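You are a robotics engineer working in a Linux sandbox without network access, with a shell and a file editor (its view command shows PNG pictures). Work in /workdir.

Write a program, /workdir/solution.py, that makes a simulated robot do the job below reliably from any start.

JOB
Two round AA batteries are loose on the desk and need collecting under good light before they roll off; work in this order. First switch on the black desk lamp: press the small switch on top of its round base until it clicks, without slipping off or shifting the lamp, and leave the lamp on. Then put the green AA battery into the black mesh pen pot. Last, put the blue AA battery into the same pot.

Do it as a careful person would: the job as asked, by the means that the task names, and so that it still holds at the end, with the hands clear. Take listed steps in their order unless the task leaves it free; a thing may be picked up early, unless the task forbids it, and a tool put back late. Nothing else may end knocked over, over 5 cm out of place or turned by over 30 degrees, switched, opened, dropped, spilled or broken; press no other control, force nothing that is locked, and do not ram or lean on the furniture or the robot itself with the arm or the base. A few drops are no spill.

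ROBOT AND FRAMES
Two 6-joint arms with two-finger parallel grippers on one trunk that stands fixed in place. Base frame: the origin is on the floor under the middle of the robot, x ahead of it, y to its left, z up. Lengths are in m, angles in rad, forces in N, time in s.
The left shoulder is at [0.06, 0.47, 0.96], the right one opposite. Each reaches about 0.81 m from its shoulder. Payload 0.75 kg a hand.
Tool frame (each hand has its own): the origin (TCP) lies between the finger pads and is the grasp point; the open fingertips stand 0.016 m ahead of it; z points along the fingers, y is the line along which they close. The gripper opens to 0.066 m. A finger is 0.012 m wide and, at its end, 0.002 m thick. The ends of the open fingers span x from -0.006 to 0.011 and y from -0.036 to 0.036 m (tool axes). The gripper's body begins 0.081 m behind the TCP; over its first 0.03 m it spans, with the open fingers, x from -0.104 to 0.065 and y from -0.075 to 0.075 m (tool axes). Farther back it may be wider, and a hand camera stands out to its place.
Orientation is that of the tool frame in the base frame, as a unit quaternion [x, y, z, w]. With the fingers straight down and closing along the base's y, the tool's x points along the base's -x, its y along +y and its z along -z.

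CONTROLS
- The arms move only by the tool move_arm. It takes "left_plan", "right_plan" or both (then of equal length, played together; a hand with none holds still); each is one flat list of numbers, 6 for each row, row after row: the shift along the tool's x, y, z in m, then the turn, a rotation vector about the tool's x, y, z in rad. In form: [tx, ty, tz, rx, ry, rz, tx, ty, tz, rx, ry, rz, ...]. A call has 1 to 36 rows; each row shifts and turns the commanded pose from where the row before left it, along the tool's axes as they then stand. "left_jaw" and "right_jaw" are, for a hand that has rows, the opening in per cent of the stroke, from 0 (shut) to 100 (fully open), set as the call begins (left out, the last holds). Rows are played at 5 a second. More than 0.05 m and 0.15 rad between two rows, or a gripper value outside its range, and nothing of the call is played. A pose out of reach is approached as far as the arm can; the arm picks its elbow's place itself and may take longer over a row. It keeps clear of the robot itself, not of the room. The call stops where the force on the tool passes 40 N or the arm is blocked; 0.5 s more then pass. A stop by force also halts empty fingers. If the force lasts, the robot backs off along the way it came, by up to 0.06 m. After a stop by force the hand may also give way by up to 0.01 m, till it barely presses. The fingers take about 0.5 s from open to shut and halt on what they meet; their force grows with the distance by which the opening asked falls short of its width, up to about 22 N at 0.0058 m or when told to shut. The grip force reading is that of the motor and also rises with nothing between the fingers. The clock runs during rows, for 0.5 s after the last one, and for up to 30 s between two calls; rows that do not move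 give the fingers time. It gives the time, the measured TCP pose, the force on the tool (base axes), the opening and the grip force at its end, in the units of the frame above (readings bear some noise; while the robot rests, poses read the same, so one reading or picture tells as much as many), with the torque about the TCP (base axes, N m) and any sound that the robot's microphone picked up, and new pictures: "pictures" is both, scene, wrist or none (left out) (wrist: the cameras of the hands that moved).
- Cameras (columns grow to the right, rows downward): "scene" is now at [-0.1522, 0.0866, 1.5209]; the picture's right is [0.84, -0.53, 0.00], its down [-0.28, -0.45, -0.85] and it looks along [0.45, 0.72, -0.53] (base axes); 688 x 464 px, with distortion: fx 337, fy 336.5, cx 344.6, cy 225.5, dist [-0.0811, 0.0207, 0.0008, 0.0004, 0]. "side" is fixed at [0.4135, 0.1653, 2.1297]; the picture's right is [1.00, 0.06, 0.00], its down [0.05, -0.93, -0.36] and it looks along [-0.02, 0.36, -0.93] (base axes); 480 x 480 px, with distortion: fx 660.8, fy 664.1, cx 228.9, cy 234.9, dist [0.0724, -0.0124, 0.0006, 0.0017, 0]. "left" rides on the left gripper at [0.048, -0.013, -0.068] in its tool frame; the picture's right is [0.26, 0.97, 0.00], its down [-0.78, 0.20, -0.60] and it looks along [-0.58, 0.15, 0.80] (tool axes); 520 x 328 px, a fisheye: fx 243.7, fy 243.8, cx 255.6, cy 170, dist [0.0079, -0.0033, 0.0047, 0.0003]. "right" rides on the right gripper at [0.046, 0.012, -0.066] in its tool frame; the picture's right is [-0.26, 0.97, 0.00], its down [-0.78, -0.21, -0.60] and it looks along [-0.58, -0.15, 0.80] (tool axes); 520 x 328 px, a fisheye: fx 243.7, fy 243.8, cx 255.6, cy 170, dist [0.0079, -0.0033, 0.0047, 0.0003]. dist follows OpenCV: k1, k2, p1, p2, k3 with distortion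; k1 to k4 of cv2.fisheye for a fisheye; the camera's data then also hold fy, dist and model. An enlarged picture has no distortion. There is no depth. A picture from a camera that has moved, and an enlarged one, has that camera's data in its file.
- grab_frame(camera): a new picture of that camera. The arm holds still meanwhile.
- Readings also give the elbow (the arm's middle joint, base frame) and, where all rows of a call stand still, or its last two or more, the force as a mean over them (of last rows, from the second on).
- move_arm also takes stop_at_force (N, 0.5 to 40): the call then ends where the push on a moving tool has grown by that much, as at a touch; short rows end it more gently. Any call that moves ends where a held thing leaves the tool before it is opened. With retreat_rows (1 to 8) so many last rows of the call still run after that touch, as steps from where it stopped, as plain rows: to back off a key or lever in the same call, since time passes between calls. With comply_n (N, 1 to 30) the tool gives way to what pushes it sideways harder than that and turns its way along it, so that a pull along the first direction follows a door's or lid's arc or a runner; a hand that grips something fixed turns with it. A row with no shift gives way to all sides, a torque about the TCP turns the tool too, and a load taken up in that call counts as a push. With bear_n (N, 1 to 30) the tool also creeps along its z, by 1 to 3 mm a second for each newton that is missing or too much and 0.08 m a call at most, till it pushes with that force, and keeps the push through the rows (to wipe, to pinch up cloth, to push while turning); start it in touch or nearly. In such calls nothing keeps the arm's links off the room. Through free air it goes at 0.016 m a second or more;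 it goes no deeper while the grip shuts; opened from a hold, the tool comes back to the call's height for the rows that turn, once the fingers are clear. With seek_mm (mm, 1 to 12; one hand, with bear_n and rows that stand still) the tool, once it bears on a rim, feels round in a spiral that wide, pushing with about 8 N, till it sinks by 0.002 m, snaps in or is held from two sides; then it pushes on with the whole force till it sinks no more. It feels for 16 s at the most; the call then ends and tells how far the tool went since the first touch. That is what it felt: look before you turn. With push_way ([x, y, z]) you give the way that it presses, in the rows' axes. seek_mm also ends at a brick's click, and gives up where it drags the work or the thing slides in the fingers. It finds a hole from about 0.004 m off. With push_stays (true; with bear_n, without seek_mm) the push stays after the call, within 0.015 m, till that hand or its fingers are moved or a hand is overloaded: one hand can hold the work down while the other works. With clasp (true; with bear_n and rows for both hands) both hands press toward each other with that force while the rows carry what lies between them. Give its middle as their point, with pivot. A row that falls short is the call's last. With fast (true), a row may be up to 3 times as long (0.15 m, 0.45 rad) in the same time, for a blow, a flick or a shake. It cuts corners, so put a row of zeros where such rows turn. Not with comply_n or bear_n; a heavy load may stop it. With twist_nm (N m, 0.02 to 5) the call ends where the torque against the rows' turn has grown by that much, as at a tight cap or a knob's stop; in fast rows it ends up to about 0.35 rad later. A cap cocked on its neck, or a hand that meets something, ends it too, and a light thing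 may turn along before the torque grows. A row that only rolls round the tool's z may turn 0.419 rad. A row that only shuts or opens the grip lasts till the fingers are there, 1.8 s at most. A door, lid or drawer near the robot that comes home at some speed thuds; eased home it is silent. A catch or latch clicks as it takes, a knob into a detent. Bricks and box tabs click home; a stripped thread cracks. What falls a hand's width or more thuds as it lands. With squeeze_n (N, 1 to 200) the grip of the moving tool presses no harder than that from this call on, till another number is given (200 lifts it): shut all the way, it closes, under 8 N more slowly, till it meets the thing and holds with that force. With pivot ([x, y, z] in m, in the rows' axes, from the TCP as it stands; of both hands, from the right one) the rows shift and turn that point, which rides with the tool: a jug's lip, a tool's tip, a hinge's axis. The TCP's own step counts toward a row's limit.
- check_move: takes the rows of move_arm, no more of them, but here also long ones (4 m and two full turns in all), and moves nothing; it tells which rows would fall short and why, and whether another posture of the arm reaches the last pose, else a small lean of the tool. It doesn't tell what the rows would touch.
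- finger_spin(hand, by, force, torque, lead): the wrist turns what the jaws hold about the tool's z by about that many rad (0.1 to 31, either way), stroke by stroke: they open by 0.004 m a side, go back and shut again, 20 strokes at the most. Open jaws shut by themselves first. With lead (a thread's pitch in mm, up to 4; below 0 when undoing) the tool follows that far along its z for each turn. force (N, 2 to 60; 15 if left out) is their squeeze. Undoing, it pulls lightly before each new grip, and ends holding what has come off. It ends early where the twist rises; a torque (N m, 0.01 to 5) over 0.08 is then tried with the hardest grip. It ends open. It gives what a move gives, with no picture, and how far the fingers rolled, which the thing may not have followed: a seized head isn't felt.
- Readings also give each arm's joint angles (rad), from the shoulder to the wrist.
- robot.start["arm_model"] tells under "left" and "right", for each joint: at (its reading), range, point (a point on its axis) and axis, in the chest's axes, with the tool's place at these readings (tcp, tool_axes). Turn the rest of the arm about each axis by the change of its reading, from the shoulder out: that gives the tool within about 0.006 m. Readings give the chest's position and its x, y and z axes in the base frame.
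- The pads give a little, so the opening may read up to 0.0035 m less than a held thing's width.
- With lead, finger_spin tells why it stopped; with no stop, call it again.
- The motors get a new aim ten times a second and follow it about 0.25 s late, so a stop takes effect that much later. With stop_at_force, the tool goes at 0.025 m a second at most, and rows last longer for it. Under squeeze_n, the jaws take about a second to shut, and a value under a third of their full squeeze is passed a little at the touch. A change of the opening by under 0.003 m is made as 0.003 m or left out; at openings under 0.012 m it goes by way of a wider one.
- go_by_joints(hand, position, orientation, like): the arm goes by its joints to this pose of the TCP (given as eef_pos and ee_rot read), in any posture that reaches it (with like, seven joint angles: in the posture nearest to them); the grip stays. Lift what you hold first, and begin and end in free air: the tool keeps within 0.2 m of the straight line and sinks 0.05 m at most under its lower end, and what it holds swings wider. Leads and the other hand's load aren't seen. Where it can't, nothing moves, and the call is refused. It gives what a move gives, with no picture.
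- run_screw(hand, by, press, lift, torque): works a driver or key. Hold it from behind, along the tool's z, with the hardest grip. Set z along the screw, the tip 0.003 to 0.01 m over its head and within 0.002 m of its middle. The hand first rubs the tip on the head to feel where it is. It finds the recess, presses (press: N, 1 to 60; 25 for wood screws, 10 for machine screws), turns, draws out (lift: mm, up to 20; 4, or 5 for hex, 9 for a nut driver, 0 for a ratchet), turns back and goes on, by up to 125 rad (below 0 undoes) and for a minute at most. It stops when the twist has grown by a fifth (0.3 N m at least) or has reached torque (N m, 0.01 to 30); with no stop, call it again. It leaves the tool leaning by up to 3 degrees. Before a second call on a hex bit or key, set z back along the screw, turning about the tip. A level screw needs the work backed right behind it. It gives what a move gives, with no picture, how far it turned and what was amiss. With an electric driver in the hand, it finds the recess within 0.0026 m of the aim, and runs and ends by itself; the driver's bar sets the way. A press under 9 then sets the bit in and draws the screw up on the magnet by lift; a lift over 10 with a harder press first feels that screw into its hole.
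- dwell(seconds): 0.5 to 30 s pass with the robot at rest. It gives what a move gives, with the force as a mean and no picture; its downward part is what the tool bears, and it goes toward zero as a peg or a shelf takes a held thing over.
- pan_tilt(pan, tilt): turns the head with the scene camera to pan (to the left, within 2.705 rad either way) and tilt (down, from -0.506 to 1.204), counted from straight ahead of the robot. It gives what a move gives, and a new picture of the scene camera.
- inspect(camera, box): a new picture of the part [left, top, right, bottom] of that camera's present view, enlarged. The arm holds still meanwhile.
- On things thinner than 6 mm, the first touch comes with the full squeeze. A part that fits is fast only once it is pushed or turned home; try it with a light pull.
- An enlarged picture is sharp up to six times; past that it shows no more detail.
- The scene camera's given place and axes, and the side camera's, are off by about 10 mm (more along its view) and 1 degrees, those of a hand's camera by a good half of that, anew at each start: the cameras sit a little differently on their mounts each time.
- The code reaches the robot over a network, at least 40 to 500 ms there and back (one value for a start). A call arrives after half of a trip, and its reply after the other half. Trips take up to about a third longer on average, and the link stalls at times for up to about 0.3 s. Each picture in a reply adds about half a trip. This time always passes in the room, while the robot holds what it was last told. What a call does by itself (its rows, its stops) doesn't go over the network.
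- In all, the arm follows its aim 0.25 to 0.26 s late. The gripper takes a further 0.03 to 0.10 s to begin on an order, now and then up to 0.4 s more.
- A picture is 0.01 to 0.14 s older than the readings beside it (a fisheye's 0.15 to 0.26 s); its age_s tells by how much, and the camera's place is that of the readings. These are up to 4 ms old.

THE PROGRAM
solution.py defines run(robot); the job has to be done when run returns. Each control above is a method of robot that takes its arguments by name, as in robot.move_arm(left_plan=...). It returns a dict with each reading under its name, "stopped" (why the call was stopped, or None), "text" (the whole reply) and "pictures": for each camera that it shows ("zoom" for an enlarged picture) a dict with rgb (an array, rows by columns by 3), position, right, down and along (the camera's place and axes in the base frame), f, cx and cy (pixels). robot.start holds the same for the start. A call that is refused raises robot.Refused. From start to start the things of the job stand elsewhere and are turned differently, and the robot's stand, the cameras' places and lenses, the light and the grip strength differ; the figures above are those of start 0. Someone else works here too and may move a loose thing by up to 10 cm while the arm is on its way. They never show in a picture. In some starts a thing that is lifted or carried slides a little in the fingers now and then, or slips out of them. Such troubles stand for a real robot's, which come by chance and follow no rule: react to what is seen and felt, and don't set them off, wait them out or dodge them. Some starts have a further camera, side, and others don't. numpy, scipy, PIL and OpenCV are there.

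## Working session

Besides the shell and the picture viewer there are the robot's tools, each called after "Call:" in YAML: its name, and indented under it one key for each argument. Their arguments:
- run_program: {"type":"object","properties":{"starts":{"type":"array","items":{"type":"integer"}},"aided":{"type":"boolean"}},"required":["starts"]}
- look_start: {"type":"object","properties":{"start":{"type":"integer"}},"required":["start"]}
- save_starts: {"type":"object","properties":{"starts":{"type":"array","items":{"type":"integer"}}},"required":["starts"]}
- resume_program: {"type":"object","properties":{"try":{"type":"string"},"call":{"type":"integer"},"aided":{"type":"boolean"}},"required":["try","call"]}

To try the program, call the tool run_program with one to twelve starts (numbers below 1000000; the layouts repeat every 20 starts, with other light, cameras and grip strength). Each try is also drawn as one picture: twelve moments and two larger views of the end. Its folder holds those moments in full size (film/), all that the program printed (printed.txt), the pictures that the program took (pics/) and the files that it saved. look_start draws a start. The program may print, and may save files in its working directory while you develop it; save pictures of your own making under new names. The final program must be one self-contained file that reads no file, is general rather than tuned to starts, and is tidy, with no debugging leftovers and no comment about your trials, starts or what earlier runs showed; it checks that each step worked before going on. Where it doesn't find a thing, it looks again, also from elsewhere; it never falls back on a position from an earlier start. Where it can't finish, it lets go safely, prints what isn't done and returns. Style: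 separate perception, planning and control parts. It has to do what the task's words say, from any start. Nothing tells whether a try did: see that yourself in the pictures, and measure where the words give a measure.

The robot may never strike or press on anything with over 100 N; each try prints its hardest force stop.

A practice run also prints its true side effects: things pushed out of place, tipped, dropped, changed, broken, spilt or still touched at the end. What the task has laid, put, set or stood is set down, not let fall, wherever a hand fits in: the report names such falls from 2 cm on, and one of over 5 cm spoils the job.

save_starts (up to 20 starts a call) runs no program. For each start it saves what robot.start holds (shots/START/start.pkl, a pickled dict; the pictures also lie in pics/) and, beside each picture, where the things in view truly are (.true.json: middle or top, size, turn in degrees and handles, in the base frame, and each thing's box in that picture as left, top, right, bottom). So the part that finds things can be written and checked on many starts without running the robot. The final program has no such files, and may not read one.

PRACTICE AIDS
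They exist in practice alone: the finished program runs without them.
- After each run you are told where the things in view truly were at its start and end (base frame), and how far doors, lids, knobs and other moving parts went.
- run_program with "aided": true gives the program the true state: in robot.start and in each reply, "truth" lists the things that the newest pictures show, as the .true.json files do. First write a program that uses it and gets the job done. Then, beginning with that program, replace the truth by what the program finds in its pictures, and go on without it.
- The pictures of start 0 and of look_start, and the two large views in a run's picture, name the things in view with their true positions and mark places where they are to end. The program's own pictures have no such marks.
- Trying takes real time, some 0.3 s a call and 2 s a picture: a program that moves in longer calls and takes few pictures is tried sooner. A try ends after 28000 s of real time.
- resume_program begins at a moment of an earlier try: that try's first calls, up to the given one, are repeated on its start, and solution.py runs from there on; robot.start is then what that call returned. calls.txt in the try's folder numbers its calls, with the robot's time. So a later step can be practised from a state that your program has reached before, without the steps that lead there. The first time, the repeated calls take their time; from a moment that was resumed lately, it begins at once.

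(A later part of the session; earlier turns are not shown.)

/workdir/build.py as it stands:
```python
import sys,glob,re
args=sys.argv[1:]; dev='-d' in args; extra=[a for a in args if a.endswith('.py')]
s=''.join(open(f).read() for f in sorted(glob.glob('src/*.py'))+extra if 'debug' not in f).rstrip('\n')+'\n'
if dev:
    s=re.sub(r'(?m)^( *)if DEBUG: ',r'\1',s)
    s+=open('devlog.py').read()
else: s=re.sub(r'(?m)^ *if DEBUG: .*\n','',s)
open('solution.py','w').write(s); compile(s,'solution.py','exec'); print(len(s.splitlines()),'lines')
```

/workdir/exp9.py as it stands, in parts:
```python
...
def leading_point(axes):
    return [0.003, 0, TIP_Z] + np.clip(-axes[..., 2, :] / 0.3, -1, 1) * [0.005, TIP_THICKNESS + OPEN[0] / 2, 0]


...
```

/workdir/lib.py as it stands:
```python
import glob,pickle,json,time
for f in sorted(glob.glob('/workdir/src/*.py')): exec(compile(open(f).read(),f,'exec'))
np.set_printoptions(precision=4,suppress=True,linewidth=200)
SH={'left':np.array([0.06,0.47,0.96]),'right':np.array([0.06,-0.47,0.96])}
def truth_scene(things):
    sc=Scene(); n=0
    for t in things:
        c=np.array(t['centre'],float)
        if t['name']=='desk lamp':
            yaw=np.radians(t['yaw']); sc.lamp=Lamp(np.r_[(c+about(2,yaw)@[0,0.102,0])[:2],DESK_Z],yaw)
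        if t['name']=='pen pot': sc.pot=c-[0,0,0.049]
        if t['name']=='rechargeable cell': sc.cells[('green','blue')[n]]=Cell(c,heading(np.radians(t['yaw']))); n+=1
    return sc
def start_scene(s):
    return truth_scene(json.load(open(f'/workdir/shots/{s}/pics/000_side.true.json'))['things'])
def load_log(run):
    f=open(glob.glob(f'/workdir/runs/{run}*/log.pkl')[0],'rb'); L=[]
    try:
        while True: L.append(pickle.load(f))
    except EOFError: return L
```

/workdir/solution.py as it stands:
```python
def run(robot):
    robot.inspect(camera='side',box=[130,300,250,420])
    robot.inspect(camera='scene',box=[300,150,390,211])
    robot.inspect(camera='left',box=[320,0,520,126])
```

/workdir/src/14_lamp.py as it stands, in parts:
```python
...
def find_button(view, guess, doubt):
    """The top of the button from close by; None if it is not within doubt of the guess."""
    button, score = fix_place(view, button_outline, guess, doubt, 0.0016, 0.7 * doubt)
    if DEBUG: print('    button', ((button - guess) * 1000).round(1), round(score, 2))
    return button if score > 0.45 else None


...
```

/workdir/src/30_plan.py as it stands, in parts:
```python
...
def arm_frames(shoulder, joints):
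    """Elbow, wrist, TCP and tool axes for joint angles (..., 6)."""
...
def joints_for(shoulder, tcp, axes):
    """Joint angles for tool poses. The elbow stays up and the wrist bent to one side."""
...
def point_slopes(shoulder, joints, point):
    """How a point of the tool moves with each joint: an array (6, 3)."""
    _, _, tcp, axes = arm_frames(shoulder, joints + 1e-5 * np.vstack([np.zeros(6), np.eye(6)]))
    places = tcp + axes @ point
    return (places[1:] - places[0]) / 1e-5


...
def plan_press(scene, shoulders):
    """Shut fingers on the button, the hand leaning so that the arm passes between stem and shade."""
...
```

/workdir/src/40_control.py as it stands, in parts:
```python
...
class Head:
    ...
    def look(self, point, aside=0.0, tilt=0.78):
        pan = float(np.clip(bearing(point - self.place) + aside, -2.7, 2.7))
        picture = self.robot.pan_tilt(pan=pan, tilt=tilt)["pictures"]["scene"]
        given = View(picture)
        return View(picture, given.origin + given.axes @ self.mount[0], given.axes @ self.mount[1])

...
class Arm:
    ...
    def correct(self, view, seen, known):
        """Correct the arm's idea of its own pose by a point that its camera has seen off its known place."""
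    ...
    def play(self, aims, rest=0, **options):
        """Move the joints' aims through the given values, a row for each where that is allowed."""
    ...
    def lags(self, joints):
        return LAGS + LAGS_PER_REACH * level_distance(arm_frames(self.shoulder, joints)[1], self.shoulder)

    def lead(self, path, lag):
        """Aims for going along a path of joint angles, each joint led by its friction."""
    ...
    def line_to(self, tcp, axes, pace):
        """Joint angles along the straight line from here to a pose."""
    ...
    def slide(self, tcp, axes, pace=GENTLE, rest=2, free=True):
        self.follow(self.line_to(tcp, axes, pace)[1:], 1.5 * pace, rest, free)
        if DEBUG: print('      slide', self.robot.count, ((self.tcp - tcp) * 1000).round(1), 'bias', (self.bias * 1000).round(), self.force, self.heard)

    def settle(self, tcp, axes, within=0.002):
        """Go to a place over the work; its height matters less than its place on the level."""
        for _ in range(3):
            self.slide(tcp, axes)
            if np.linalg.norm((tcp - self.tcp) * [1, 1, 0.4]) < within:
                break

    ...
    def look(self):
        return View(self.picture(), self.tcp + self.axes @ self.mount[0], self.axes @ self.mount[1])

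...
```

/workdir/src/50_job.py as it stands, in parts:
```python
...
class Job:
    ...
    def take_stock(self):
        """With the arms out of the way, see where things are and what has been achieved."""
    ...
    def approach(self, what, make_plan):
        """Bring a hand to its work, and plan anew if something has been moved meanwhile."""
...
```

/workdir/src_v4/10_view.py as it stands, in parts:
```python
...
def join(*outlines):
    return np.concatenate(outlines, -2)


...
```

```bash
cd /workdir && cat devlog.py && cat > exp10.py <<'EOF'


FORCES = [0, 2, 4, 6, 9]
COUNT = 60


def run(robot):
    job = Job(robot)
    job.take_stock()
    random = np.random.default_rng(1)
    arm, plan = job.approach("the lamp's switch", lambda: plan_press(job.scene, job.shoulders))
    button = job.scene.lamp.button
    point = leading_point(plan.axes)
    first = True
    out = []
    for i in range(COUNT):
        try:
            if i % 3 == 0:
                for doubt, step in ((0.04, plan.hover), (0.015, 0.013 * UP), (0.007, 0.011 * UP))[(not first):]:
                    view = arm.look()
                    seen = find_button(view, button, doubt)
                    if seen is not None:
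                        arm.correct(view, seen, button)
                    arm.settle(plan.tcp + step, plan.axes, within=0.004)
                first = False
            force = FORCES[i % len(FORCES)]
            jitter = np.r_[random.uniform(-0.0015, 0.0015, 2), 0]
            arm.settle(plan.tcp + jitter + 0.012 * UP, plan.axes, within=0.003)
            tcp = plan.tcp + jitter - 0.001 * UP
            path = arm.line_to(tcp, plan.axes, CREEP)
            down = arm.lead(path, arm.aim - arm.joints)
            push = force * point_slopes(arm.shoulder, path[-1], point) @ -UP / JOINT_STIFFNESS
            arm.play(down + [down[-1] + share * push for share in (0.3, 0.6, 0.85, 1)])
            click = "click" in arm.heard
            low = (arm.tcp + arm.axes @ point - button) * 1000
            raw = arm_frames(arm.shoulder, arm.joints - arm.offsets.mean)
            rawz = (raw[2] + raw[3] @ point)[2]
            f = arm.force
            arm.play([down[-1] + 0.3 * push] + arm.lead(path[::-1], down[-1] - path[-1])[:-1])
            click2 = "click" in arm.heard
            up = (arm.tcp + arm.axes @ point - button) * 1000
            stuck = up[2] < 2.0
            n = 0
            if stuck:
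                for n in range(1, 6):
                    arm.play([arm.aim + [0, 0, -0.01, 0.008, 0, 0]], 2)
                    if (arm.tcp + arm.axes @ point - button)[2] > 0.004:
                        break
            print("Done", force, 'c' * click + 'C' * click2 or '-', 'low', low.round(1), round(rawz * 1000, 1), f, 'up', up.round(1), 'STUCK %d' % n if stuck else '')
            arm.slide(plan.tcp + plan.hover, plan.axes)
        except Trouble as t:
            print("Done STOP", force)
            return
EOF
python3 build.py -d exp10.py
```

```text
class Logged:
    def __init__(self, robot):
        import pickle
        self._robot, self._file, self._pickle = robot, open("log.pkl", "wb"), pickle
        self.start, self.Refused, self.truth, self.count = robot.start, robot.Refused, {}, 0
        self._note("start", {}, robot.start)

    def _note(self, name, kwargs, reply):
        slim = dict(reply)
        slim["pictures"] = {c: {k: v for k, v in p.items() if k != "rgb"} for c, p in reply.get("pictures", {}).items()}
        if "truth" in slim:
            slim["truth"] = [t for t in slim["truth"] if not t["name"].endswith(" key")]
            self.last_truth = slim["truth"]
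        self._pickle.dump((name, kwargs, slim), self._file)
        self._file.flush()

    def __getattr__(self, name):
        def call(**kwargs):
            reply = getattr(self._robot, name)(**kwargs)
            self.count += 1
            self.last = reply
            self._note(name, kwargs, reply)
            return reply
        return call


_run = run


def run(robot):
    np.set_printoptions(precision=4, suppress=True, linewidth=200)
    import contextlib, io
    with open("debug.txt", "w", buffering=1) as f, contextlib.redirect_stdout(f):
        _run(Logged(robot))
    print("".join(l for l in open("debug.txt") if l.startswith(("Not done", "Trouble", "Done"))), end="")


def _recorded(name):
    import pickle
    inner = globals()[name]

    def call(view, *args):
        result = inner(view, *args)
        state = {k: v for k, v in vars(view).items() if k not in ("rgb", "grey", "_smooth")}
        state["png"] = cv2.imencode(".png", view.rgb.astype("u1"))[1]
        plain = lambda a: vars(a) if isinstance(a, Cell) else a
        with open("seen.pkl", "ab") as f:
            pickle.dump((name, state, [plain(a) for a in args], plain(result)), f)
        return result
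    globals()[name] = call


for _name in ("find_mouth", "find_button", "held_cell"):
    _recorded(_name)
1676 lines
```

Call:
run_program:
  starts: [120]
  aided: true

```text
start 120: the program ran to its end; ended at 645 s after 383 calls; force stops 0; side effects: none; picture: runs/041_start120/film.png
truly, at the start (base frame, m): desk lamp switch middle [0.632, 0.594, 0.782], slid to -0.0 (shut 0.0, open 0.002); rechargeable cell middle [0.265, 0.822, 0.767], turned 158.0 degrees; pen pot middle [0.479, 0.771, 0.809], turned 79.0 degrees; rechargeable cell middle [0.411, 0.555, 0.767], turned 103.0 degrees
truly, at the end (base frame, m): desk lamp switch middle [0.617, 0.592, 0.782], slid to -0.0 (shut 0.0, open 0.002); rechargeable cell middle [0.265, 0.822, 0.767], turned 158.0 degrees; pen pot middle [0.479, 0.771, 0.809], turned 79.0 degrees; rechargeable cell middle [0.411, 0.555, 0.767], turned 103.0 degrees; desk lamp middle [0.648, 0.512, 0.988], turned 54.0 degrees; space key middle [0.885, 0.71, 0.784], slid to -0.0 (shut 0.0, open 0.004); menu key middle [0.906, 0.66, 0.784], slid to -0.0 (shut 0.0, open 0.004); fn key middle [0.914, 0.642, 0.784], slid to -0.0 (shut 0.0, open 0.004); right control key middle [0.921, 0.625, 0.784], slid to -0.0 (shut 0.0, open 0.004); opt key middle [0.86, 0.767, 0.784], slid to -0.0 (shut 0.0, open 0.004); alt key middle [0.85, 0.789, 0.784], slid to -0.0 (shut 0.0, open 0.004); sys key middle [0.841, 0.811, 0.784], slid to -0.0 (shut 0.0, open 0.004); right key middle [0.946, 0.568, 0.784], slid to -0.0 (shut 0.0, open 0.004); right shift key middle [0.944, 0.621, 0.784], slid to -0.0 (shut 0.0, open 0.004); water bowl middle [0.606, 0.893, 0.786], turned -45.0 degrees; keyboard middle [0.934,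 0.733, 0.766], turned -67.0 degrees
truly, parts that move: desk lamp switch slides from 0 (shut) to 2 (open) mm: -0 at the start, -0 to 2 on the way, -0 at the end; space key slides from 0 (shut) to 4 (open) mm: -0 at the start, -0 to -0 on the way, -0 at the end; enter key slides from 0 (shut) to 4 (open) mm: -0 at the start, -0 to -0 on the way, -0 at the end; opt key slides from 0 (shut) to 4 (open) mm: -0 at the start, -0 to -0 on the way, -0 at the end; alt key slides from 0 (shut) to 4 (open) mm: -0 at the start, -0 to -0 on the way, -0 at the end; sys key slides from 0 (shut) to 4 (open) mm: -0 at the start, -0 to -0 on the way, -0 at the end; backspace key slides from 0 (shut) to 4 (open) mm: -0 at the start, -0 to -0 on the way, -0 at the end; right control key slides from 0 (shut) to 4 (open) mm: -0 at the start, -0 to -0 on the way, -0 at the end
low [-0.2 -4.6 -2.4] 773.5 [-0.1, -0.9, 6.1] up [-1.9 -3.4  6.8] 
Done 6 c low [-1.5  0.7 -4.4] 771.5 [-4.5, 1.2, 11.1] up [-1.1  2.3  7.6] 
Done 9 c low [ 1.8 -2.8 -5. ] 770.8 [21.4, -1.6, 10.4] up [-1.9 -2.5 -1.8] STUCK 2
Done 0 - low [-0.8 -1.6  0.8] 775.8 [-10.2, 0.1, 6.8] up [-0.5 -0.8  9.5] 
Done 2 - low [ 2.1  0.2 -1.2] 773.6 [-7.2, -1.0, 5.0] up [-2.1  2.5  5.8] 
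Done 4 c low [ 0.7 -1.4 -3.4] 771.5 [11.2, 0.8, 7.2] up [-0.2 -1.1  9.4] 
Done 6 c low [-2.3 -0.1 -4.7] 770.6 [-8.1, 1.8, 13.0] up [-3.2 -0.5 -1.6] STUCK 2
Done 9 c low [ 0.   0.2 -4.4] 770.8 [15.0, 0.5, 12.1] up [0.9 1.1 7.4] 
Done 0 - low [ 0.1 -0.4  1. ] 776.2 [-21.8, 2.0, 6.2] up [-0.6  0.3  9.2] 
Done 2 c low [ 3.8 -0.7 -2. ] 772.3 [9.0, -1.6, 4.1] up [-0.5  0.1  3.9] 
Done 4 c low [-1.4 -1.6 -3.2] 771.4 [10.7, -0.5, 9.3] up [-0.5 -1.2  7.8] 
Done 6 c low [-1.4  1.3 -3.2] 771.4 [3.9, 0.4, 10.1] up [-1.1  2.3  9.7] 
Done 9 c low [ 2.8 -1.4 -3. ] 770.8 [0.9, 2.2, 13.0] up [-0.1 -1.4 -0. ] STUCK 2
Done 0 - low [1.5 0.1 2.4] 776.2 [-14.6, 0.2, 5.3] up [ 0.3 -0.1  8.2] 
Done 2 c low [-0.1  0.4 -2.2] 771.7 [-9.1, 0.6, 7.9] up [-0.3 -0.2  9.4] 
Done 4 c low [ 0.8 -3.7 -2.1] 771.8 [-0.3, 1.2, 7.8] up [-0.  -2.5 11.2] 
Done 6 c low [ 0.8 -0.1 -3.3] 770.7 [13.0, -0.9, 11.4] up [-2.3 -0.   0.3] STUCK 2
Done 9 c low [ 0.1 -0.4 -3.2] 770.7 [-10.8, 3.2, 11.4] up [-1.8 -0.4 -0.4] STUCK 3
Done 0 - low [ 2.1 -1.3  1.9] 776.5 [-21.5, 1.4, 5.5] up [-0.2 -1.2  9.3] 
Done 2 c low [-1.7 -1.4 -3. ] 771.9 [11.0, -1.2, 6.5] up [-1.  -0.6 10.2] 
Done 4 c low [ 0.  -1.9 -1.7] 773.0 [2.4, 0.6, 6.9] up [-0.5  0.4  8.5] 
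Done 6 c low [-2.4 -0.3 -3.4] 771.4 [6.3, 1.3, 11.5] up [-4.1 -0.1  4.5] 
Done 9 c low [-0.5 -1.2 -3.2] 771.4 [3.2, 0.0, 13.1] up [-2.4  0.7 -1. ] STUCK 3
Done 0 - low [0.  0.1 0.8] 775.4 [-21.4, 1.0, 6.0] up [ 0.1  0.6 10. ] 
Done 2 - low [ 3.3 -1.2 -0.6] 774.3 [5.5, -0.3, 5.2] up [ 2.5  0.2 12.2] 
Done 4 c low [-0.2 -1.2 -3.5] 771.6 [-12.6, 4.1, 9.1] up [ 0.6 -0.6  8.6] 
Done 6 c low [ 0.7 -2.4 -3.4] 771.6 [-1.8, 0.9, 9.6] up [-0.8 -0.8  5.5] 
Done 9 c low [ 3.3 -3.2 -4. ] 770.6 [4.4, 1.9, 12.3] up [ 2.6 -3.  -1. ] STUCK 2
Done 0 - low [-1.6 -0.4  0.1] 774.9 [-18.3, 1.0, 6.2] up [ 0.1 -0.7 11.3] 
Done 2 c low [-2.5  0.6 -2.8] 772.1 [-16.5, 1.4, 6.9] up [-1.9  2.   8.6] 
Done 4 c low [ 2.3 -4.1 -2.9] 772.2 [0.2, 0.6, 6.7] up [ 1.8 -2.2 10.1] 
Done 6 c low [-0.4 -1.  -3.5] 771.7 [-7.1, 0.9, 8.8] up [-0.3  1.2  8.3] 
Done 9 c low [ 1.1 -2.6 -4.2] 770.9 [-5.0, 2.5, 13.0] up [-0.6 -2.3 -1.1] STUCK 3
```

```bash
cd /workdir && grep Done runs/041_start120/debug.txt | sort -k2,2n -s | cut -c1-120
```

```text
Done 0 - low [2.5 0.9 3.2] 778.7 [-14.1, -0.2, 5.6] up [0.6 1.8 9.5] 
Done 0 - low [2.3 0.3 3.4] 778.6 [-23.1, 0.7, 6.2] up [ 1.6  0.5 10.5] 
Done 0 - low [2.3 0.6 2.9] 778.7 [-12.4, -0.9, 5.2] up [-4.6  1.1  3.9] 
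Done 0 - low [ 1.6 -1.2  0.5] 776.2 [4.9, -0.8, 4.6] up [-0.3 -1.3  8. ] 
Done 0 - low [2.5 1.7 3.2] 779.0 [4.6, -2.4, 4.2] up [-1.   3.1 10.4] 
Done 0 - low [-0.8  0.5 -1.3] 773.8 [-9.0, -1.8, 4.9] up [-0.   1.2  8.2] 
Done 0 - low [-0.8 -1.6  0.8] 775.8 [-10.2, 0.1, 6.8] up [-0.5 -0.8  9.5] 
Done 0 - low [ 0.1 -0.4  1. ] 776.2 [-21.8, 2.0, 6.2] up [-0.6  0.3  9.2] 
Done 0 - low [1.5 0.1 2.4] 776.2 [-14.6, 0.2, 5.3] up [ 0.3 -0.1  8.2] 
Done 0 - low [ 2.1 -1.3  1.9] 776.5 [-21.5, 1.4, 5.5] up [-0.2 -1.2  9.3] 
Done 0 - low [0.  0.1 0.8] 775.4 [-21.4, 1.0, 6.0] up [ 0.1  0.6 10. ] 
Done 0 - low [-1.6 -0.4  0.1] 774.9 [-18.3, 1.0, 6.2] up [ 0.1 -0.7 11.3] 
Done 2 c low [-4.   0.2 -3.3] 772.3 [-3.7, 0.4, 6.5] up [-5.1  1.3  5.7] 
Done 2 c low [ 1.8 -0.4 -1.8] 773.4 [11.0, -1.4, 3.9] up [-1.4  0.5  5. ] 
Done 2 - low [ 0.3  0.9 -2.1] 773.8 [-23.8, 1.6, 6.9] up [0.1 1.8 8.7] 
Done 2 c low [-1.2  0.9 -2.5] 773.3 [5.5, -1.2, 4.7] up [-1.7  1.1  7.7] 
Done 2 c low [-0.  -2.  -1.8] 773.3 [-24.0, 0.1, 6.2] up [-0.  -1.5  6.9] 
Done 2 - low [ 0.3  0.5 -0.9] 774.2 [9.8, 0.0, 3.3] up [-1.1  1.   8.7] 
Done 2 - low [ 2.1  0.2 -1.2] 773.6 [-7.2, -1.0, 5.0] up [-2.1  2.5  5.8] 
Done 2 c low [ 3.8 -0.7 -2. ] 772.3 [9.0, -1.6, 4.1] up [-0.5  0.1  3.9] 
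Done 2 c low [-0.1  0.4 -2.2] 771.7 [-9.1, 0.6, 7.9] up [-0.3 -0.2  9.4] 
Done 2 c low [-1.7 -1.4 -3. ] 771.9 [11.0, -1.2, 6.5] up [-1.  -0.6 10.2] 
Done 2 - low [ 3.3 -1.2 -0.6] 774.3 [5.5, -0.3, 5.2] up [ 2.5  0.2 12.2] 
Done 2 c low [-2.5  0.6 -2.8] 772.1 [-16.5, 1.4, 6.9] up [-1.9  2.   8.6] 
Done 4 c low [-0.9 -2.6 -2.2] 773.4 [-13.9, 0.7, 6.1] up [-1.9 -1.4  7.6] 
Done 4 c low [ 0.1 -3.3 -2. ] 773.3 [-5.3, 0.9, 6.8] up [-1.5 -1.7  8.3] 
Done 4 c low [ 2.4 -2.4 -3.5] 772.7 [2.3, -0.2, 6.5] up [ 2.2 -0.9 10.7] 
Done 4 c low [ 1.5 -1.1 -2.3] 773.5 [-7.7, -0.3, 5.6] up [0.3 2.1 9.2] 
Done 4 c low [ 0.5 -0.2 -3.3] 771.9 [11.2, -2.1, 7.5] up [0.7 1.1 8.4] 
Done 4 c low [-0.2 -4.6 -2.4] 773.5 [-0.1, -0.9, 6.1] up [-1.9 -3.4  6.8] 
Done 4 c low [ 0.7 -1.4 -3.4] 771.5 [11.2, 0.8, 7.2] up [-0.2 -1.1  9.4] 
Done 4 c low [-1.4 -1.6 -3.2] 771.4 [10.7, -0.5, 9.3] up [-0.5 -1.2  7.8] 
Done 4 c low [ 0.8 -3.7 -2.1] 771.8 [-0.3, 1.2, 7.8] up [-0.  -2.5 11.2] 
Done 4 c low [ 0.  -1.9 -1.7] 773.0 [2.4, 0.6, 6.9] up [-0.5  0.4  8.5] 
Done 4 c low [-0.2 -1.2 -3.5] 771.6 [-12.6, 4.1, 9.1] up [ 0.6 -0.6  8.6] 
Done 4 c low [ 2.3 -4.1 -2.9] 772.2 [0.2, 0.6, 6.7] up [ 1.8 -2.2 10.1] 
Done 6 c low [ 2.  -1.9 -3.4] 772.0 [3.6, 0.1, 8.2] up [ 1.8 -0.4  8.6] 
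Done 6 c low [-1.  -2.7 -2.9] 772.5 [-0.1, 0.4, 8.1] up [-2.3 -0.3  9. ] 
Done 6 c low [ 0.2 -1.2 -5.2] 771.1 [-3.1, 1.8, 9.2] up [-1.9 -1.1 -2.2] STUCK 2
Done 6 c low [-1.3 -4.1 -4.2] 771.8 [-1.0, -0.7, 8.0] up [-4.6 -2.4 -2. ] STUCK 2
Done 6 c low [-0.3 -0.9 -3.2] 771.9 [-16.8, 1.4, 9.7] up [-0.5  1.  11. ] 
Done 6 c low [-1.5  0.7 -4.4] 771.5 [-4.5, 1.2, 11.1] up [-1.1  2.3  7.6] 
Done 6 c low [-2.3 -0.1 -4.7] 770.6 [-8.1, 1.8, 13.0] up [-3.2 -0.5 -1.6] STUCK 2
Done 6 c low [-1.4  1.3 -3.2] 771.4 [3.9, 0.4, 10.1] up [-1.1  2.3  9.7] 
Done 6 c low [ 0.8 -0.1 -3.3] 770.7 [13.0, -0.9, 11.4] up [-2.3 -0.   0.3] STUCK 2
Done 6 c low [-2.4 -0.3 -3.4] 771.4 [6.3, 1.3, 11.5] up [-4.1 -0.1  4.5] 
Done 6 c low [ 0.7 -2.4 -3.4] 771.6 [-1.8, 0.9, 9.6] up [-0.8 -0.8  5.5] 
Done 6 c low [-0.4 -1.  -3.5] 771.7 [-7.1, 0.9, 8.8] up [-0.3  1.2  8.3] 
Done 9 c low [-0.  -2.5 -3.9] 771.5 [6.9, 1.8, 13.3] up [ 1.1 -1.6  9.3] 
Done 9 c low [-2.6 -2.7 -4.7] 771.3 [5.6, 0.6, 14.8] up [-4.6 -1.1  4.6] 
Done 9 c low [-1.2 -0.3 -4.4] 772.0 [-2.0, 1.5, 12.1] up [-1.5  4.1  9.2] 
Done 9 c low [-1.  -2.6 -5.1] 770.9 [16.0, -1.0, 11.2] up [-2.  -2.9 -2. ] STUCK 2
Done 9 c low [-1.9 -0.1 -4.5] 770.7 [9.3, 0.9, 13.9] up [-4.2 -0.1 -1.3] STUCK 2
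Done 9 c low [ 1.8 -2.8 -5. ] 770.8 [21.4, -1.6, 10.4] up [-1.9 -2.5 -1.8] STUCK 2
Done 9 c low [ 0.   0.2 -4.4] 770.8 [15.0, 0.5, 12.1] up [0.9 1.1 7.4] 
Done 9 c low [ 2.8 -1.4 -3. ] 770.8 [0.9, 2.2, 13.0] up [-0.1 -1.4 -0. ] STUCK 2
Done 9 c low [ 0.1 -0.4 -3.2] 770.7 [-10.8, 3.2, 11.4] up [-1.8 -0.4 -0.4] STUCK 3
Done 9 c low [-0.5 -1.2 -3.2] 771.4 [3.2, 0.0, 13.1] up [-2.4  0.7 -1. ] STUCK 3
Done 9 c low [ 3.3 -3.2 -4. ] 770.6 [4.4, 1.9, 12.3] up [ 2.6 -3.  -1. ] STUCK 2
Done 9 c low [ 1.1 -2.6 -4.2] 770.9 [-5.0, 2.5, 13.0] up [-0.6 -2.3 -1.1] STUCK 3
```

```bash
cd /workdir && cat > exp11.py <<'EOF'


COUNT = 24


def run(robot):
    job = Job(robot)
    job.take_stock()
    random = np.random.default_rng(1)
    arm, plan = job.approach("the lamp's switch", lambda: plan_press(job.scene, job.shoulders))
    button = job.scene.lamp.button
    point = leading_point(plan.axes)
    first = True
    rows = {0: [], 1: []}
    def truth():
        return np.array([t['centre'] for t in robot.last_truth if t['name'] == 'desk lamp switch'][0])
    moved = {0: [], 1: []}
    for i in range(COUNT + 1):
        try:
            if i % 3 == 0:
                for doubt, step in ((0.04, plan.hover), (0.015, 0.013 * UP), (0.007, 0.011 * UP))[(not first):]:
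                    view = arm.look()
                    seen = find_button(view, button, doubt)
                    if seen is not None:
                        arm.correct(view, seen, button)
                    arm.settle(plan.tcp + step, plan.axes, within=0.004)
                if not first:
                    moved[style].append(round(1000 * np.linalg.norm(truth() - was)))
                first, was = False, truth()
            if i == COUNT:
                break
            style = i // 3 % 2
            jitter = np.r_[random.uniform(-0.001, 0.001, 2), 0]
            arm.settle(plan.tcp + jitter + 0.011 * UP, plan.axes, within=0.003)
            tcp = plan.tcp + jitter - 0.001 * UP
            path = arm.line_to(tcp, plan.axes, CREEP)
            down = arm.lead(path, arm.aim - arm.joints)
            newton = point_slopes(arm.shoulder, path[-1], point) @ -UP / JOINT_STIFFNESS
            arm.play(down)
            force = 0
            while "click" not in arm.heard and force < 10:
                force += 1
                arm.play([down[-1] + force * newton], 1)
            heard = arm.heard
            low = (arm.tcp + arm.axes @ point - button) * 1000
            if style == 0:
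                arm.play([down[-1]] + arm.lead(path[::-1], down[-1] - path[-1])[:-1])
            else:
                eased = path[-1] + arm.bias + np.where(newton < 0, *arm.lags(path[-1]))
                arm.play([down[-1]] + [eased - f * newton for f in (0, 2, 4)])
            up = (arm.tcp + arm.axes @ point - button) * 1000
            rows[style].append([force, *low, *up])
            print("press", style, force, heard, '/', arm.heard, 'low', low.round(1), 'up', up.round(1), arm.force)
            if heard != "click" or "click" in arm.heard or up[2] < 2:
                print("Done odd", style, force, heard, '/', arm.heard, low.round(1), up.round(1))
            if up[2] < 2:
                for n in range(1, 6):
                    arm.play([arm.aim + [0, 0, -0.01, 0.008, 0, 0]], 2)
                    if (arm.tcp + arm.axes @ point - button)[2] > 0.004:
                        break
            arm.slide(plan.tcp + plan.hover, plan.axes)
        except Trouble as t:
            print("Done STOP", t)
            break
    for s, r in rows.items():
        r = np.array(r)
        print("Done", s, 'force', ''.join(str(int(f)) for f in r[:, 0]), 'low', r[:, 1:4].mean(0).round(1), 'far', np.hypot(r[:, 1], r[:, 2]).max().round(1), r[:, 3].min().round(1), 'up', r[:, 4:].mean(0).round(1), r[:, 6].min().round(1), 'moved', moved[s])
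EOF
python3 build.py -d exp11.py
```

```text
1690 lines
```

Call:
run_program:
  starts: [120,69,10,3]
  aided: true

```text
start 120: the program ran to its end; ended at 327 s after 235 calls; force stops 0; side effects: none; picture: runs/042_start120/film.png
truly, at the start (base frame, m): desk lamp switch middle [0.632, 0.594, 0.782], slid to -0.0 (shut 0.0, open 0.002); rechargeable cell middle [0.265, 0.822, 0.767], turned 158.0 degrees; pen pot middle [0.479, 0.771, 0.809], turned 79.0 degrees; rechargeable cell middle [0.411, 0.555, 0.767], turned 103.0 degrees
truly, at the end (base frame, m): desk lamp switch middle [0.632, 0.593, 0.782], slid to -0.0 (shut 0.0, open 0.002); rechargeable cell middle [0.265, 0.822, 0.767], turned 158.0 degrees; pen pot middle [0.479, 0.771, 0.809], turned 79.0 degrees; rechargeable cell middle [0.411, 0.555, 0.767], turned 103.0 degrees; desk lamp middle [0.65, 0.509, 0.988], turned 45.0 degrees; space key middle [0.885, 0.71, 0.784], slid to -0.0 (shut 0.0, open 0.004); menu key middle [0.906, 0.66, 0.784], slid to -0.0 (shut 0.0, open 0.004); fn key middle [0.914, 0.642, 0.784], slid to -0.0 (shut 0.0, open 0.004); right control key middle [0.921, 0.625, 0.784], slid to -0.0 (shut 0.0, open 0.004); opt key middle [0.86, 0.767, 0.784], slid to -0.0 (shut 0.0, open 0.004); left key middle [0.931, 0.603, 0.784], slid to -0.0 (shut 0.0, open 0.004); alt key middle [0.85, 0.789, 0.784], slid to -0.0 (shut 0.0, open 0.004); down key middle [0.938, 0.586, 0.784], slid to -0.0 (shut 0.0, open 0.004); sys key middle [0.841, 0.811, 0.784], slid to -0.0 (shut 0.0, open 0.004); right key middle [0.946, 0.568, 0.784], slid to -0.0 (shut 0.0, open 0.004); water bowl middle [0.606, 0.893, 0.786], turned -45.0 degrees
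truly, parts that move: desk lamp switch slides from 0 (shut) to 2 (open) mm: -0 at the start, -0 to 2 on the way, -0 at the end; right key slides from 0 (shut) to 4 (open) mm: -0 at the start, -0 to -0 on the way, -0 at the end; space key slides from 0 (shut) to 4 (open) mm: -0 at the start, -0 to -0 on the way, -0 at the end; right shift key slides from 0 (shut) to 4 (open) mm: -0 at the start, -0 to -0 on the way, -0 at the end; enter key slides from 0 (shut) to 4 (open) mm: -0 at the start, -0 to -0 on the way, -0 at the end; opt key slides from 0 (shut) to 4 (open) mm: -0 at the start, -0 to -0 on the way, -0 at the end; alt key slides from 0 (shut) to 4 (open) mm: -0 at the start, -0 to -0 on the way, -0 at the end; sys key slides from 0 (shut) to 4 (open) mm: -0 at the start, -0 to -0 on the way, -0 at the end
Done odd 0 3 click /  [ 0.8 -1.9 -3.1] [-1.3 -1.7 -1.9]
Done 0 force 323133234222 low [ 0.3 -0.7 -2.3] far 3.8 -3.6 up [-0.4  0.4  6.6] -1.9 moved [0, 0, 1, 0]
Done 1 force 342242324253 low [ 0.1 -1.7 -3.1] far 4.5 -3.9 up [4.1 3.5 9.2] 6.4 moved [0, 0, 0, 0]

start 69: the program ran to its end; ended at 339 s after 229 calls; force stops 0; side effects: none; picture: runs/042_start69/film.png
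truly, at the start (base frame, m): desk lamp switch middle [0.467, -0.227, 0.782], slid to -0.0 (shut 0.0, open 0.002); rechargeable cell middle [0.258, -0.002, 0.767], turned 153.0 degrees; pen pot middle [0.488, 0.041, 0.809], turned -140.0 degrees; rechargeable cell middle [0.326, 0.043, 0.767], turned -148.0 degrees; desk lamp middle [0.42, -0.299, 0.988], turned 0.0 degrees; notebook middle [0.56, 0.19, 0.766], turned -2.0 degrees; sponge middle [0.55, 0.34, 0.776]; water bowl middle [0.66, 0.003, 0.786], turned -90.0 degrees
truly, at the end (base frame, m): desk lamp switch middle [0.467, -0.227, 0.782], slid to -0.0 (shut 0.0, open 0.002); rechargeable cell middle [0.258, -0.002, 0.767], turned 153.0 degrees; pen pot middle [0.488, 0.041, 0.809], turned -140.0 degrees; rechargeable cell middle [0.326, 0.043, 0.767], turned -148.0 degrees; desk lamp middle [0.42, -0.299, 0.988], turned 0.0 degrees; space key middle [0.728, -0.323, 0.784], slid to -0.0 (shut 0.0, open 0.004); menu key middle [0.707, -0.374, 0.784], slid to -0.0 (shut 0.0, open 0.004); fn key middle [0.7, -0.392, 0.784], slid to -0.0 (shut 0.0, open 0.004); right control key middle [0.693, -0.41, 0.784], slid to -0.0 (shut 0.0, open 0.004); opt key middle [0.75, -0.266, 0.784], slid to -0.0 (shut 0.0, open 0.004); left key middle [0.685, -0.432, 0.784], slid to -0.0 (shut 0.0, open 0.004); alt key middle [0.759, -0.244, 0.784], slid to -0.0 (shut 0.0, open 0.004); m key middle [0.737, -0.35, 0.784], slid to -0.0 (shut 0.0, open 0.004); n key middle [0.744, -0.333, 0.784], slid to -0.0 (shut 0.0, open 0.004); comma key middle [0.73, -0.368, 0.784], slid to -0.0 (shut 0.0, open 0.004); b key middle [0.751, -0.315, 0.784], slid to -0.0 (shut 0.0, open 0.004)
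truly, parts that move: desk lamp switch slides from 0 (shut) to 2 (open) mm: -0 at the start, -0 to 2 on the way, -0 at the end; fn key slides from 0 (shut) to 4 (open) mm: -0 at the start, -0 to -0 on the way, -0 at the end; right control key slides from 0 (shut) to 4 (open) mm: -0 at the start, -0 to -0 on the way, -0 at the end; menu key slides from 0 (shut) to 4 (open) mm: -0 at the start, -0 to -0 on the way, -0 at the end; left key slides from 0 (shut) to 4 (open) mm: -0 at the start, -0 to -0 on the way, -0 at the end; down key slides from 0 (shut) to 4 (open) mm: -0 at the start, -0 to -0 on the way, -0 at the end; right key slides from 0 (shut) to 4 (open) mm: -0 at the start, -0 to -0 on the way, -0 at the end; space key slides from 0 (shut) to 4 (open) mm: -0 at the start, -0 to -0 on the way, -0 at the end
Done 0 force 221213333432 low [-1.   0.9 -2.8] far 4.3 -4.1 up [-0.2  1.5  8.5] 7.1 moved [0, 0, 0, 0]
Done 1 force 221342424433 low [-0.9 -0.2 -3.3] far 3.5 -4.8 up [5.4 3.2 6.9] 6.1 moved [0, 0, 0, 0]

start 10: the program ran to its end; ended at 305 s after 222 calls; force stops 0; side effects: none; picture: runs/042_start10/film.png
truly, at the start (base frame, m): desk lamp switch middle [0.467, -0.127, 0.782], slid to -0.0 (shut 0.0, open 0.002); rechargeable cell middle [0.367, 0.037, 0.767], turned -15.0 degrees; pen pot middle [0.46, 0.082, 0.809], turned 85.0 degrees; rechargeable cell middle [0.328, 0.123, 0.767], turned -140.0 degrees; desk lamp middle [0.42, -0.199, 0.988], turned 0.0 degrees; notebook middle [0.56, 0.29, 0.766], turned -2.0 degrees; sponge middle [0.55, 0.44, 0.776]; water bowl middle [0.66, 0.103, 0.786], turned -90.0 degrees
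truly, at the end (base frame, m): desk lamp switch middle [0.467, -0.127, 0.782], slid to -0.0 (shut 0.0, open 0.002); rechargeable cell middle [0.367, 0.037, 0.767], turned -15.0 degrees; pen pot middle [0.46, 0.082, 0.809], turned 85.0 degrees; rechargeable cell middle [0.328, 0.123, 0.767], turned -140.0 degrees; desk lamp middle [0.42, -0.199, 0.988], turned 0.0 degrees; space key middle [0.728, -0.223, 0.784], slid to -0.0 (shut 0.0, open 0.004); menu key middle [0.707, -0.274, 0.784], slid to -0.0 (shut 0.0, open 0.004); fn key middle [0.7, -0.292, 0.784], slid to -0.0 (shut 0.0, open 0.004); right control key middle [0.693, -0.31, 0.784], slid to -0.0 (shut 0.0, open 0.004); left key middle [0.685, -0.332, 0.784], slid to -0.0 (shut 0.0, open 0.004); down key middle [0.678, -0.35, 0.784], slid to -0.0 (shut 0.0, open 0.004); sys key middle [0.768, -0.121, 0.784], slid to -0.0 (shut 0.0, open 0.004); right key middle [0.671, -0.367, 0.784], slid to -0.0 (shut 0.0, open 0.004); right shift key middle [0.707, -0.328, 0.784], slid to -0.0 (shut 0.0, open 0.004); water bowl middle [0.66, 0.103, 0.786], turned -90.0 degrees; control key middle [0.777, -0.099, 0.784], slid to -0.0 (shut 0.0, open 0.004)
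truly, parts that move: desk lamp switch slides from 0 (shut) to 2 (open) mm: -0 at the start, -0 to 1.9 on the way, -0 at the end; right key slides from 0 (shut) to 4 (open) mm: -0 at the start, -0 to -0 on the way, -0 at the end; high a piano key turns from 0 (shut) to 4 (open) degrees: -0 at the start, -0 to -0 on the way, -0 at the end; high g piano key turns from 0 (shut) to 4 (open) degrees: -0 at the start, -0 to -0 on the way, -0 at the end; high b piano key turns from 0 (shut) to 4 (open) degrees: -0 at the start, -0 to -0 on the way, -0 at the end; down key slides from 0 (shut) to 4 (open) mm: -0 at the start, -0 to -0 on the way, -0 at the end; high f piano key turns from 0 (shut) to 4 (open) degrees: -0 at the start, -0 to -0 on the way, -0 at the end; fn key slides from 0 (shut) to 4 (open) mm: -0 at the start, -0 to -0 on the way, -0 at the end
Done 0 force 332320431232 low [-1.   0.8 -2. ] far 2.3 -2.7 up [0.1 1.5 8.3] 7.0 moved [0, 0, 0, 0]
Done 1 force 322133242222 low [ 0.2  1.1 -2.2] far 3.3 -3.0 up [5.3 3.5 7.1] 5.8 moved [0, 0, 0, 0]

start 3: the program ran to its end; ended at 316 s after 217 calls; force stops 0; side effects: none; picture: runs/042_start3/film.png
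truly, at the start (base frame, m): desk lamp switch middle [0.517, -0.177, 0.782], slid to -0.0 (shut 0.0, open 0.002); rechargeable cell middle [0.484, 0.079, 0.767], turned -67.0 degrees; pen pot middle [0.556, 0.074, 0.809], turned -175.0 degrees; rechargeable cell middle [0.427, 0.082, 0.767], turned 90.0 degrees; desk lamp middle [0.47, -0.249, 0.988], turned 0.0 degrees; notebook middle [0.61, 0.24, 0.766], turned -2.0 degrees
truly, at the end (base frame, m): desk lamp switch middle [0.517, -0.177, 0.782], slid to -0.0 (shut 0.0, open 0.002); rechargeable cell middle [0.484, 0.079, 0.767], turned -67.0 degrees; pen pot middle [0.556, 0.074, 0.809], turned -175.0 degrees; rechargeable cell middle [0.427, 0.082, 0.767], turned 90.0 degrees; desk lamp middle [0.47, -0.249, 0.988], turned 0.0 degrees; space key middle [0.778, -0.273, 0.784], slid to -0.0 (shut 0.0, open 0.004); menu key middle [0.757, -0.324, 0.784], slid to -0.0 (shut 0.0, open 0.004); fn key middle [0.75, -0.342, 0.784], slid to -0.0 (shut 0.0, open 0.004); right control key middle [0.743, -0.36, 0.784], slid to -0.0 (shut 0.0, open 0.004); opt key middle [0.8, -0.216, 0.784], slid to -0.0 (shut 0.0, open 0.004); left key middle [0.735, -0.382, 0.784], slid to -0.0 (shut 0.0, open 0.004); alt key middle [0.809, -0.194, 0.784], slid to -0.0 (shut 0.0, open 0.004); m key middle [0.787, -0.3, 0.784], slid to -0.0 (shut 0.0, open 0.004); n key middle [0.794, -0.283, 0.784], slid to -0.0 (shut 0.0, open 0.004); comma key middle [0.78, -0.318, 0.784], slid to -0.0 (shut 0.0, open 0.004); b key middle [0.801, -0.265, 0.784], slid to -0.0 (shut 0.0, open 0.004)
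truly, parts that move: desk lamp switch slides from 0 (shut) to 2 (open) mm: -0 at the start, -0 to 2 on the way, -0 at the end; right control key slides from 0 (shut) to 4 (open) mm: -0 at the start, -0 to -0 on the way, -0 at the end; fn key slides from 0 (shut) to 4 (open) mm: -0 at the start, -0 to -0 on the way, -0 at the end; left key slides from 0 (shut) to 4 (open) mm: -0 at the start, -0 to -0 on the way, -0 at the end; menu key slides from 0 (shut) to 4 (open) mm: -0 at the start, -0 to -0 on the way, -0 at the end; down key slides from 0 (shut) to 4 (open) mm: -0 at the start, -0 to -0 on the way, -0 at the end; right key slides from 0 (shut) to 4 (open) mm: -0 at the start, -0 to -0 on the way, -0 at the end; space key slides from 0 (shut) to 4 (open) mm: -0 at the start, -0 to -0 on the way, -0 at the end
Done 0 force 143132221224 low [ 1.  -0.1 -1.2] far 2.4 -2.8 up [ 0.7 -0.1  7.4] 2.9 moved [0, 0, 0, 0]
Done 1 force 122122243131 low [ 0.6 -0.3 -1.5] far 2.5 -2.7 up [3.5 2.1 3.7] 2.7 moved [0, 0, 0, 0]
```

```bash
cd /workdir && cat > t72.py <<'EOF'
from lib import *
for k in range(20):
    sc=start_scene(k); p=plan_press(sc,SH); q=joints_for(SH[p.side],p.tcp,p.axes)
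    s=point_slopes(SH[p.side],q,leading_point(p.axes))
    n=s@-UP/JOINT_STIFFNESS
    print(k,p.side[0],'up in tool',p.axes[2].round(2),'q',q.round(2),'free mm/N',(n@s*1000).round(1),'outer',(n[2:]@s[2:]*1000).round(1),'in tool',((n[2:]@s[2:]*1000)@p.axes).round(1),round(p.merit,3))
EOF
python3 t72.py
cat > exp12.py <<'EOF'


COUNT = 60
FORCE = 8


def run(robot):
    job = Job(robot)
    job.take_stock()
    random = np.random.default_rng(1)
    arm, plan = job.approach("the lamp's switch", lambda: plan_press(job.scene, job.shoulders))
    button = job.scene.lamp.button
    point = leading_point(plan.axes)
    first = True
    out = {}
    def truth():
        return np.array([t['centre'] for t in robot.last_truth if t['name'] == 'desk lamp switch'][0])
    def tip():
        return (arm.tcp + arm.axes @ point - button) * 1000
    for i in range(COUNT + 1):
        try:
            for doubt, step in ((0.04, plan.hover), (0.015, 0.013 * UP), (0.009, 0.011 * UP))[2 * (not first):]:
                view = arm.look()
                seen = find_button(view, button, doubt)
                if seen is not None:
                    arm.correct(view, seen, button)
                arm.settle(plan.tcp + step, plan.axes, within=0.003)
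            if not first:
                out[style][-1] += ":%d" % round(1000 * np.linalg.norm(truth() - was))
            first, was = False, truth()
            if i == COUNT:
                break
            style = i % 4
            tcp = plan.tcp - 0.001 * UP
            path = arm.line_to(tcp, plan.axes, CREEP)
            down = arm.lead(path, arm.aim - arm.joints)
            newton = point_slopes(arm.shoulder, path[-1], point) @ -UP / JOINT_STIFFNESS
            outer = newton * [0, 0, 1, 1, 1, 1]
            arm.play(down + [down[-1] + share * FORCE * newton for share in (0.3, 0.6, 0.85, 1)])
            low = tip()
            eased = path[-1] + arm.bias + np.where(newton < 0, *arm.lags(path[-1]))
            if style == 0:
                arm.play([down[-1]] + [eased - f * newton for f in (0, 2, 4)])
            elif style == 1:
                arm.play([down[-1]] + [eased - f * outer for f in (0, 2, 4, 6)])
            elif style == 2:
                arm.play([down[-1] - f * outer for f in (0, 2, 4, 6)] + [eased - 6 * outer])
            else:
                arm.slide(arm.tcp - 0.012 * arm.axes[:, 2], arm.axes, CREEP, rest=0, free=False)
            up = tip()
            n = 0
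            while tip()[2] < 2 and n < 6:
                n += 1
                arm.play([arm.aim - 2 * outer], 1)
            print("press", style, 'low', low.round(1), 'up', up.round(1), n, tip().round(1), arm.force)
            out.setdefault(style, []).append(str(n))
            arm.slide(plan.tcp + 0.012 * UP, plan.axes)
        except Trouble as t:
            print("Done STOP", style)
            break
    for s, r in out.items():
        print("Done", s, " ".join(r))
EOF
python3 build.py -d exp12.py
```

```text
0 l up in tool [-0.24  0.66 -0.71] q [-0.04  0.99  1.04  0.87  1.16 -0.6 ] free mm/N [-1.  -0.9 -2.5] outer [-0.6 -0.9 -1.3] in tool [ 1.  -1.4  0.2] 0.031
1 r up in tool [-0.07 -0.76 -0.64] q [0.41 0.62 1.9  1.88 0.47 2.47] free mm/N [-0.8 -0.9 -2. ] outer [-0.5 -0.7 -0.9] in tool [ 0.1  1.2 -0.1] 0.025
2 r up in tool [-0.07 -0.76 -0.64] q [0.41 0.62 1.9  1.88 0.47 2.47] free mm/N [-0.8 -0.9 -2. ] outer [-0.5 -0.7 -0.9] in tool [ 0.1  1.2 -0.1] 0.025
3 r up in tool [-0.07 -0.76 -0.64] q [0.41 0.62 1.9  1.88 0.47 2.47] free mm/N [-0.8 -0.9 -2. ] outer [-0.5 -0.7 -0.9] in tool [ 0.1  1.2 -0.1] 0.025
4 r up in tool [-0.07 -0.76 -0.64] q [0.41 0.62 1.9  1.88 0.47 2.47] free mm/N [-0.8 -0.9 -2. ] outer [-0.5 -0.7 -0.9] in tool [ 0.1  1.2 -0.1] 0.025
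5 r up in tool [-0.07 -0.76 -0.64] q [0.41 0.62 1.9  1.88 0.47 2.47] free mm/N [-0.8 -0.9 -2. ] outer [-0.5 -0.7 -0.9] in tool [ 0.1  1.2 -0.1] 0.025
6 r up in tool [ 0.13 -0.75 -0.64] q [0.6  0.58 2.   2.42 0.37 1.87] free mm/N [-0.8 -1.1 -2.1] outer [-0.5 -0.9 -1. ] in tool [-0.1  1.5 -0.1] 0.018
7 r up in tool [-0.26 -0.72 -0.64] q [0.51 0.52 2.11 2.36 0.45 2.38] free mm/N [-0.9 -1.  -1.9] outer [-0.6 -0.8 -1. ] in tool [ 0.5  1.3 -0.1] 0.02
8 r up in tool [-0.26 -0.72 -0.64] q [0.51 0.52 2.11 2.36 0.45 2.38] free mm/N [-0.9 -1.  -1.9] outer [-0.6 -0.8 -1. ] in tool [ 0.5  1.3 -0.1] 0.02
9 r up in tool [-0.26  0.72 -0.64] q [ 0.44  0.48  2.23  2.68  0.46 -1.68] free mm/N [-1.1 -0.8 -1.9] outer [-0.8 -0.7 -1.1] in tool [ 0.5 -1.4 -0.2] 0.024
10 r up in tool [-0.26  0.72 -0.64] q [ 0.74  0.57  2.01 -2.72  0.33 -2.21] free mm/N [-1.3 -0.7 -2.2] outer [-1.  -0.5 -1.1] in tool [ 0.7 -1.4 -0.2] 0.019
11 r up in tool [-0.26  0.72 -0.64] q [ 0.74  0.57  2.01 -2.72  0.33 -2.21] free mm/N [-1.3 -0.7 -2.2] outer [-1.  -0.5 -1.1] in tool [ 0.7 -1.4 -0.2] 0.019
12 r up in tool [-0.26 -0.72 -0.64] q [0.51 0.52 2.11 2.36 0.45 2.38] free mm/N [-0.9 -1.  -1.9] outer [-0.6 -0.8 -1. ] in tool [ 0.5  1.3 -0.1] 0.02
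13 r up in tool [-0.26 -0.72 -0.64] q [0.51 0.52 2.11 2.36 0.45 2.38] free mm/N [-0.9 -1.  -1.9] outer [-0.6 -0.8 -1. ] in tool [ 0.5  1.3 -0.1] 0.02
14 r up in tool [-0.26 -0.72 -0.64] q [0.51 0.52 2.11 2.36 0.45 2.38] free mm/N [-0.9 -1.  -1.9] outer [-0.6 -0.8 -1. ] in tool [ 0.5  1.3 -0.1] 0.02
15 r up in tool [-0.07 -0.76 -0.64] q [0.41 0.62 1.9  1.88 0.47 2.47] free mm/N [-0.8 -0.9 -2. ] outer [-0.5 -0.7 -0.9] in tool [ 0.1  1.2 -0.1] 0.025
16 r up in tool [-0.26  0.72 -0.64] q [ 0.85  0.64  1.85 -2.23  0.31 -2.6 ] free mm/N [-1.2 -0.6 -2.2] outer [-0.9 -0.3 -1. ] in tool [ 0.7 -1.2 -0.1] 0.018
17 r up in tool [-0.07 -0.76 -0.64] q [0.41 0.62 1.9  1.88 0.47 2.47] free mm/N [-0.8 -0.9 -2. ] outer [-0.5 -0.7 -0.9] in tool [ 0.1  1.2 -0.1] 0.025
18 r up in tool [-0.07 -0.76 -0.64] q [0.41 0.62 1.9  1.88 0.47 2.47] free mm/N [-0.8 -0.9 -2. ] outer [-0.5 -0.7 -0.9] in tool [ 0.1  1.2 -0.1] 0.025
19 r up in tool [-0.26 -0.72 -0.64] q [0.51 0.52 2.11 2.36 0.45 2.38] free mm/N [-0.9 -1.  -1.9] outer [-0.6 -0.8 -1. ] in tool [ 0.5  1.3 -0.1] 0.02
1685 lines
```

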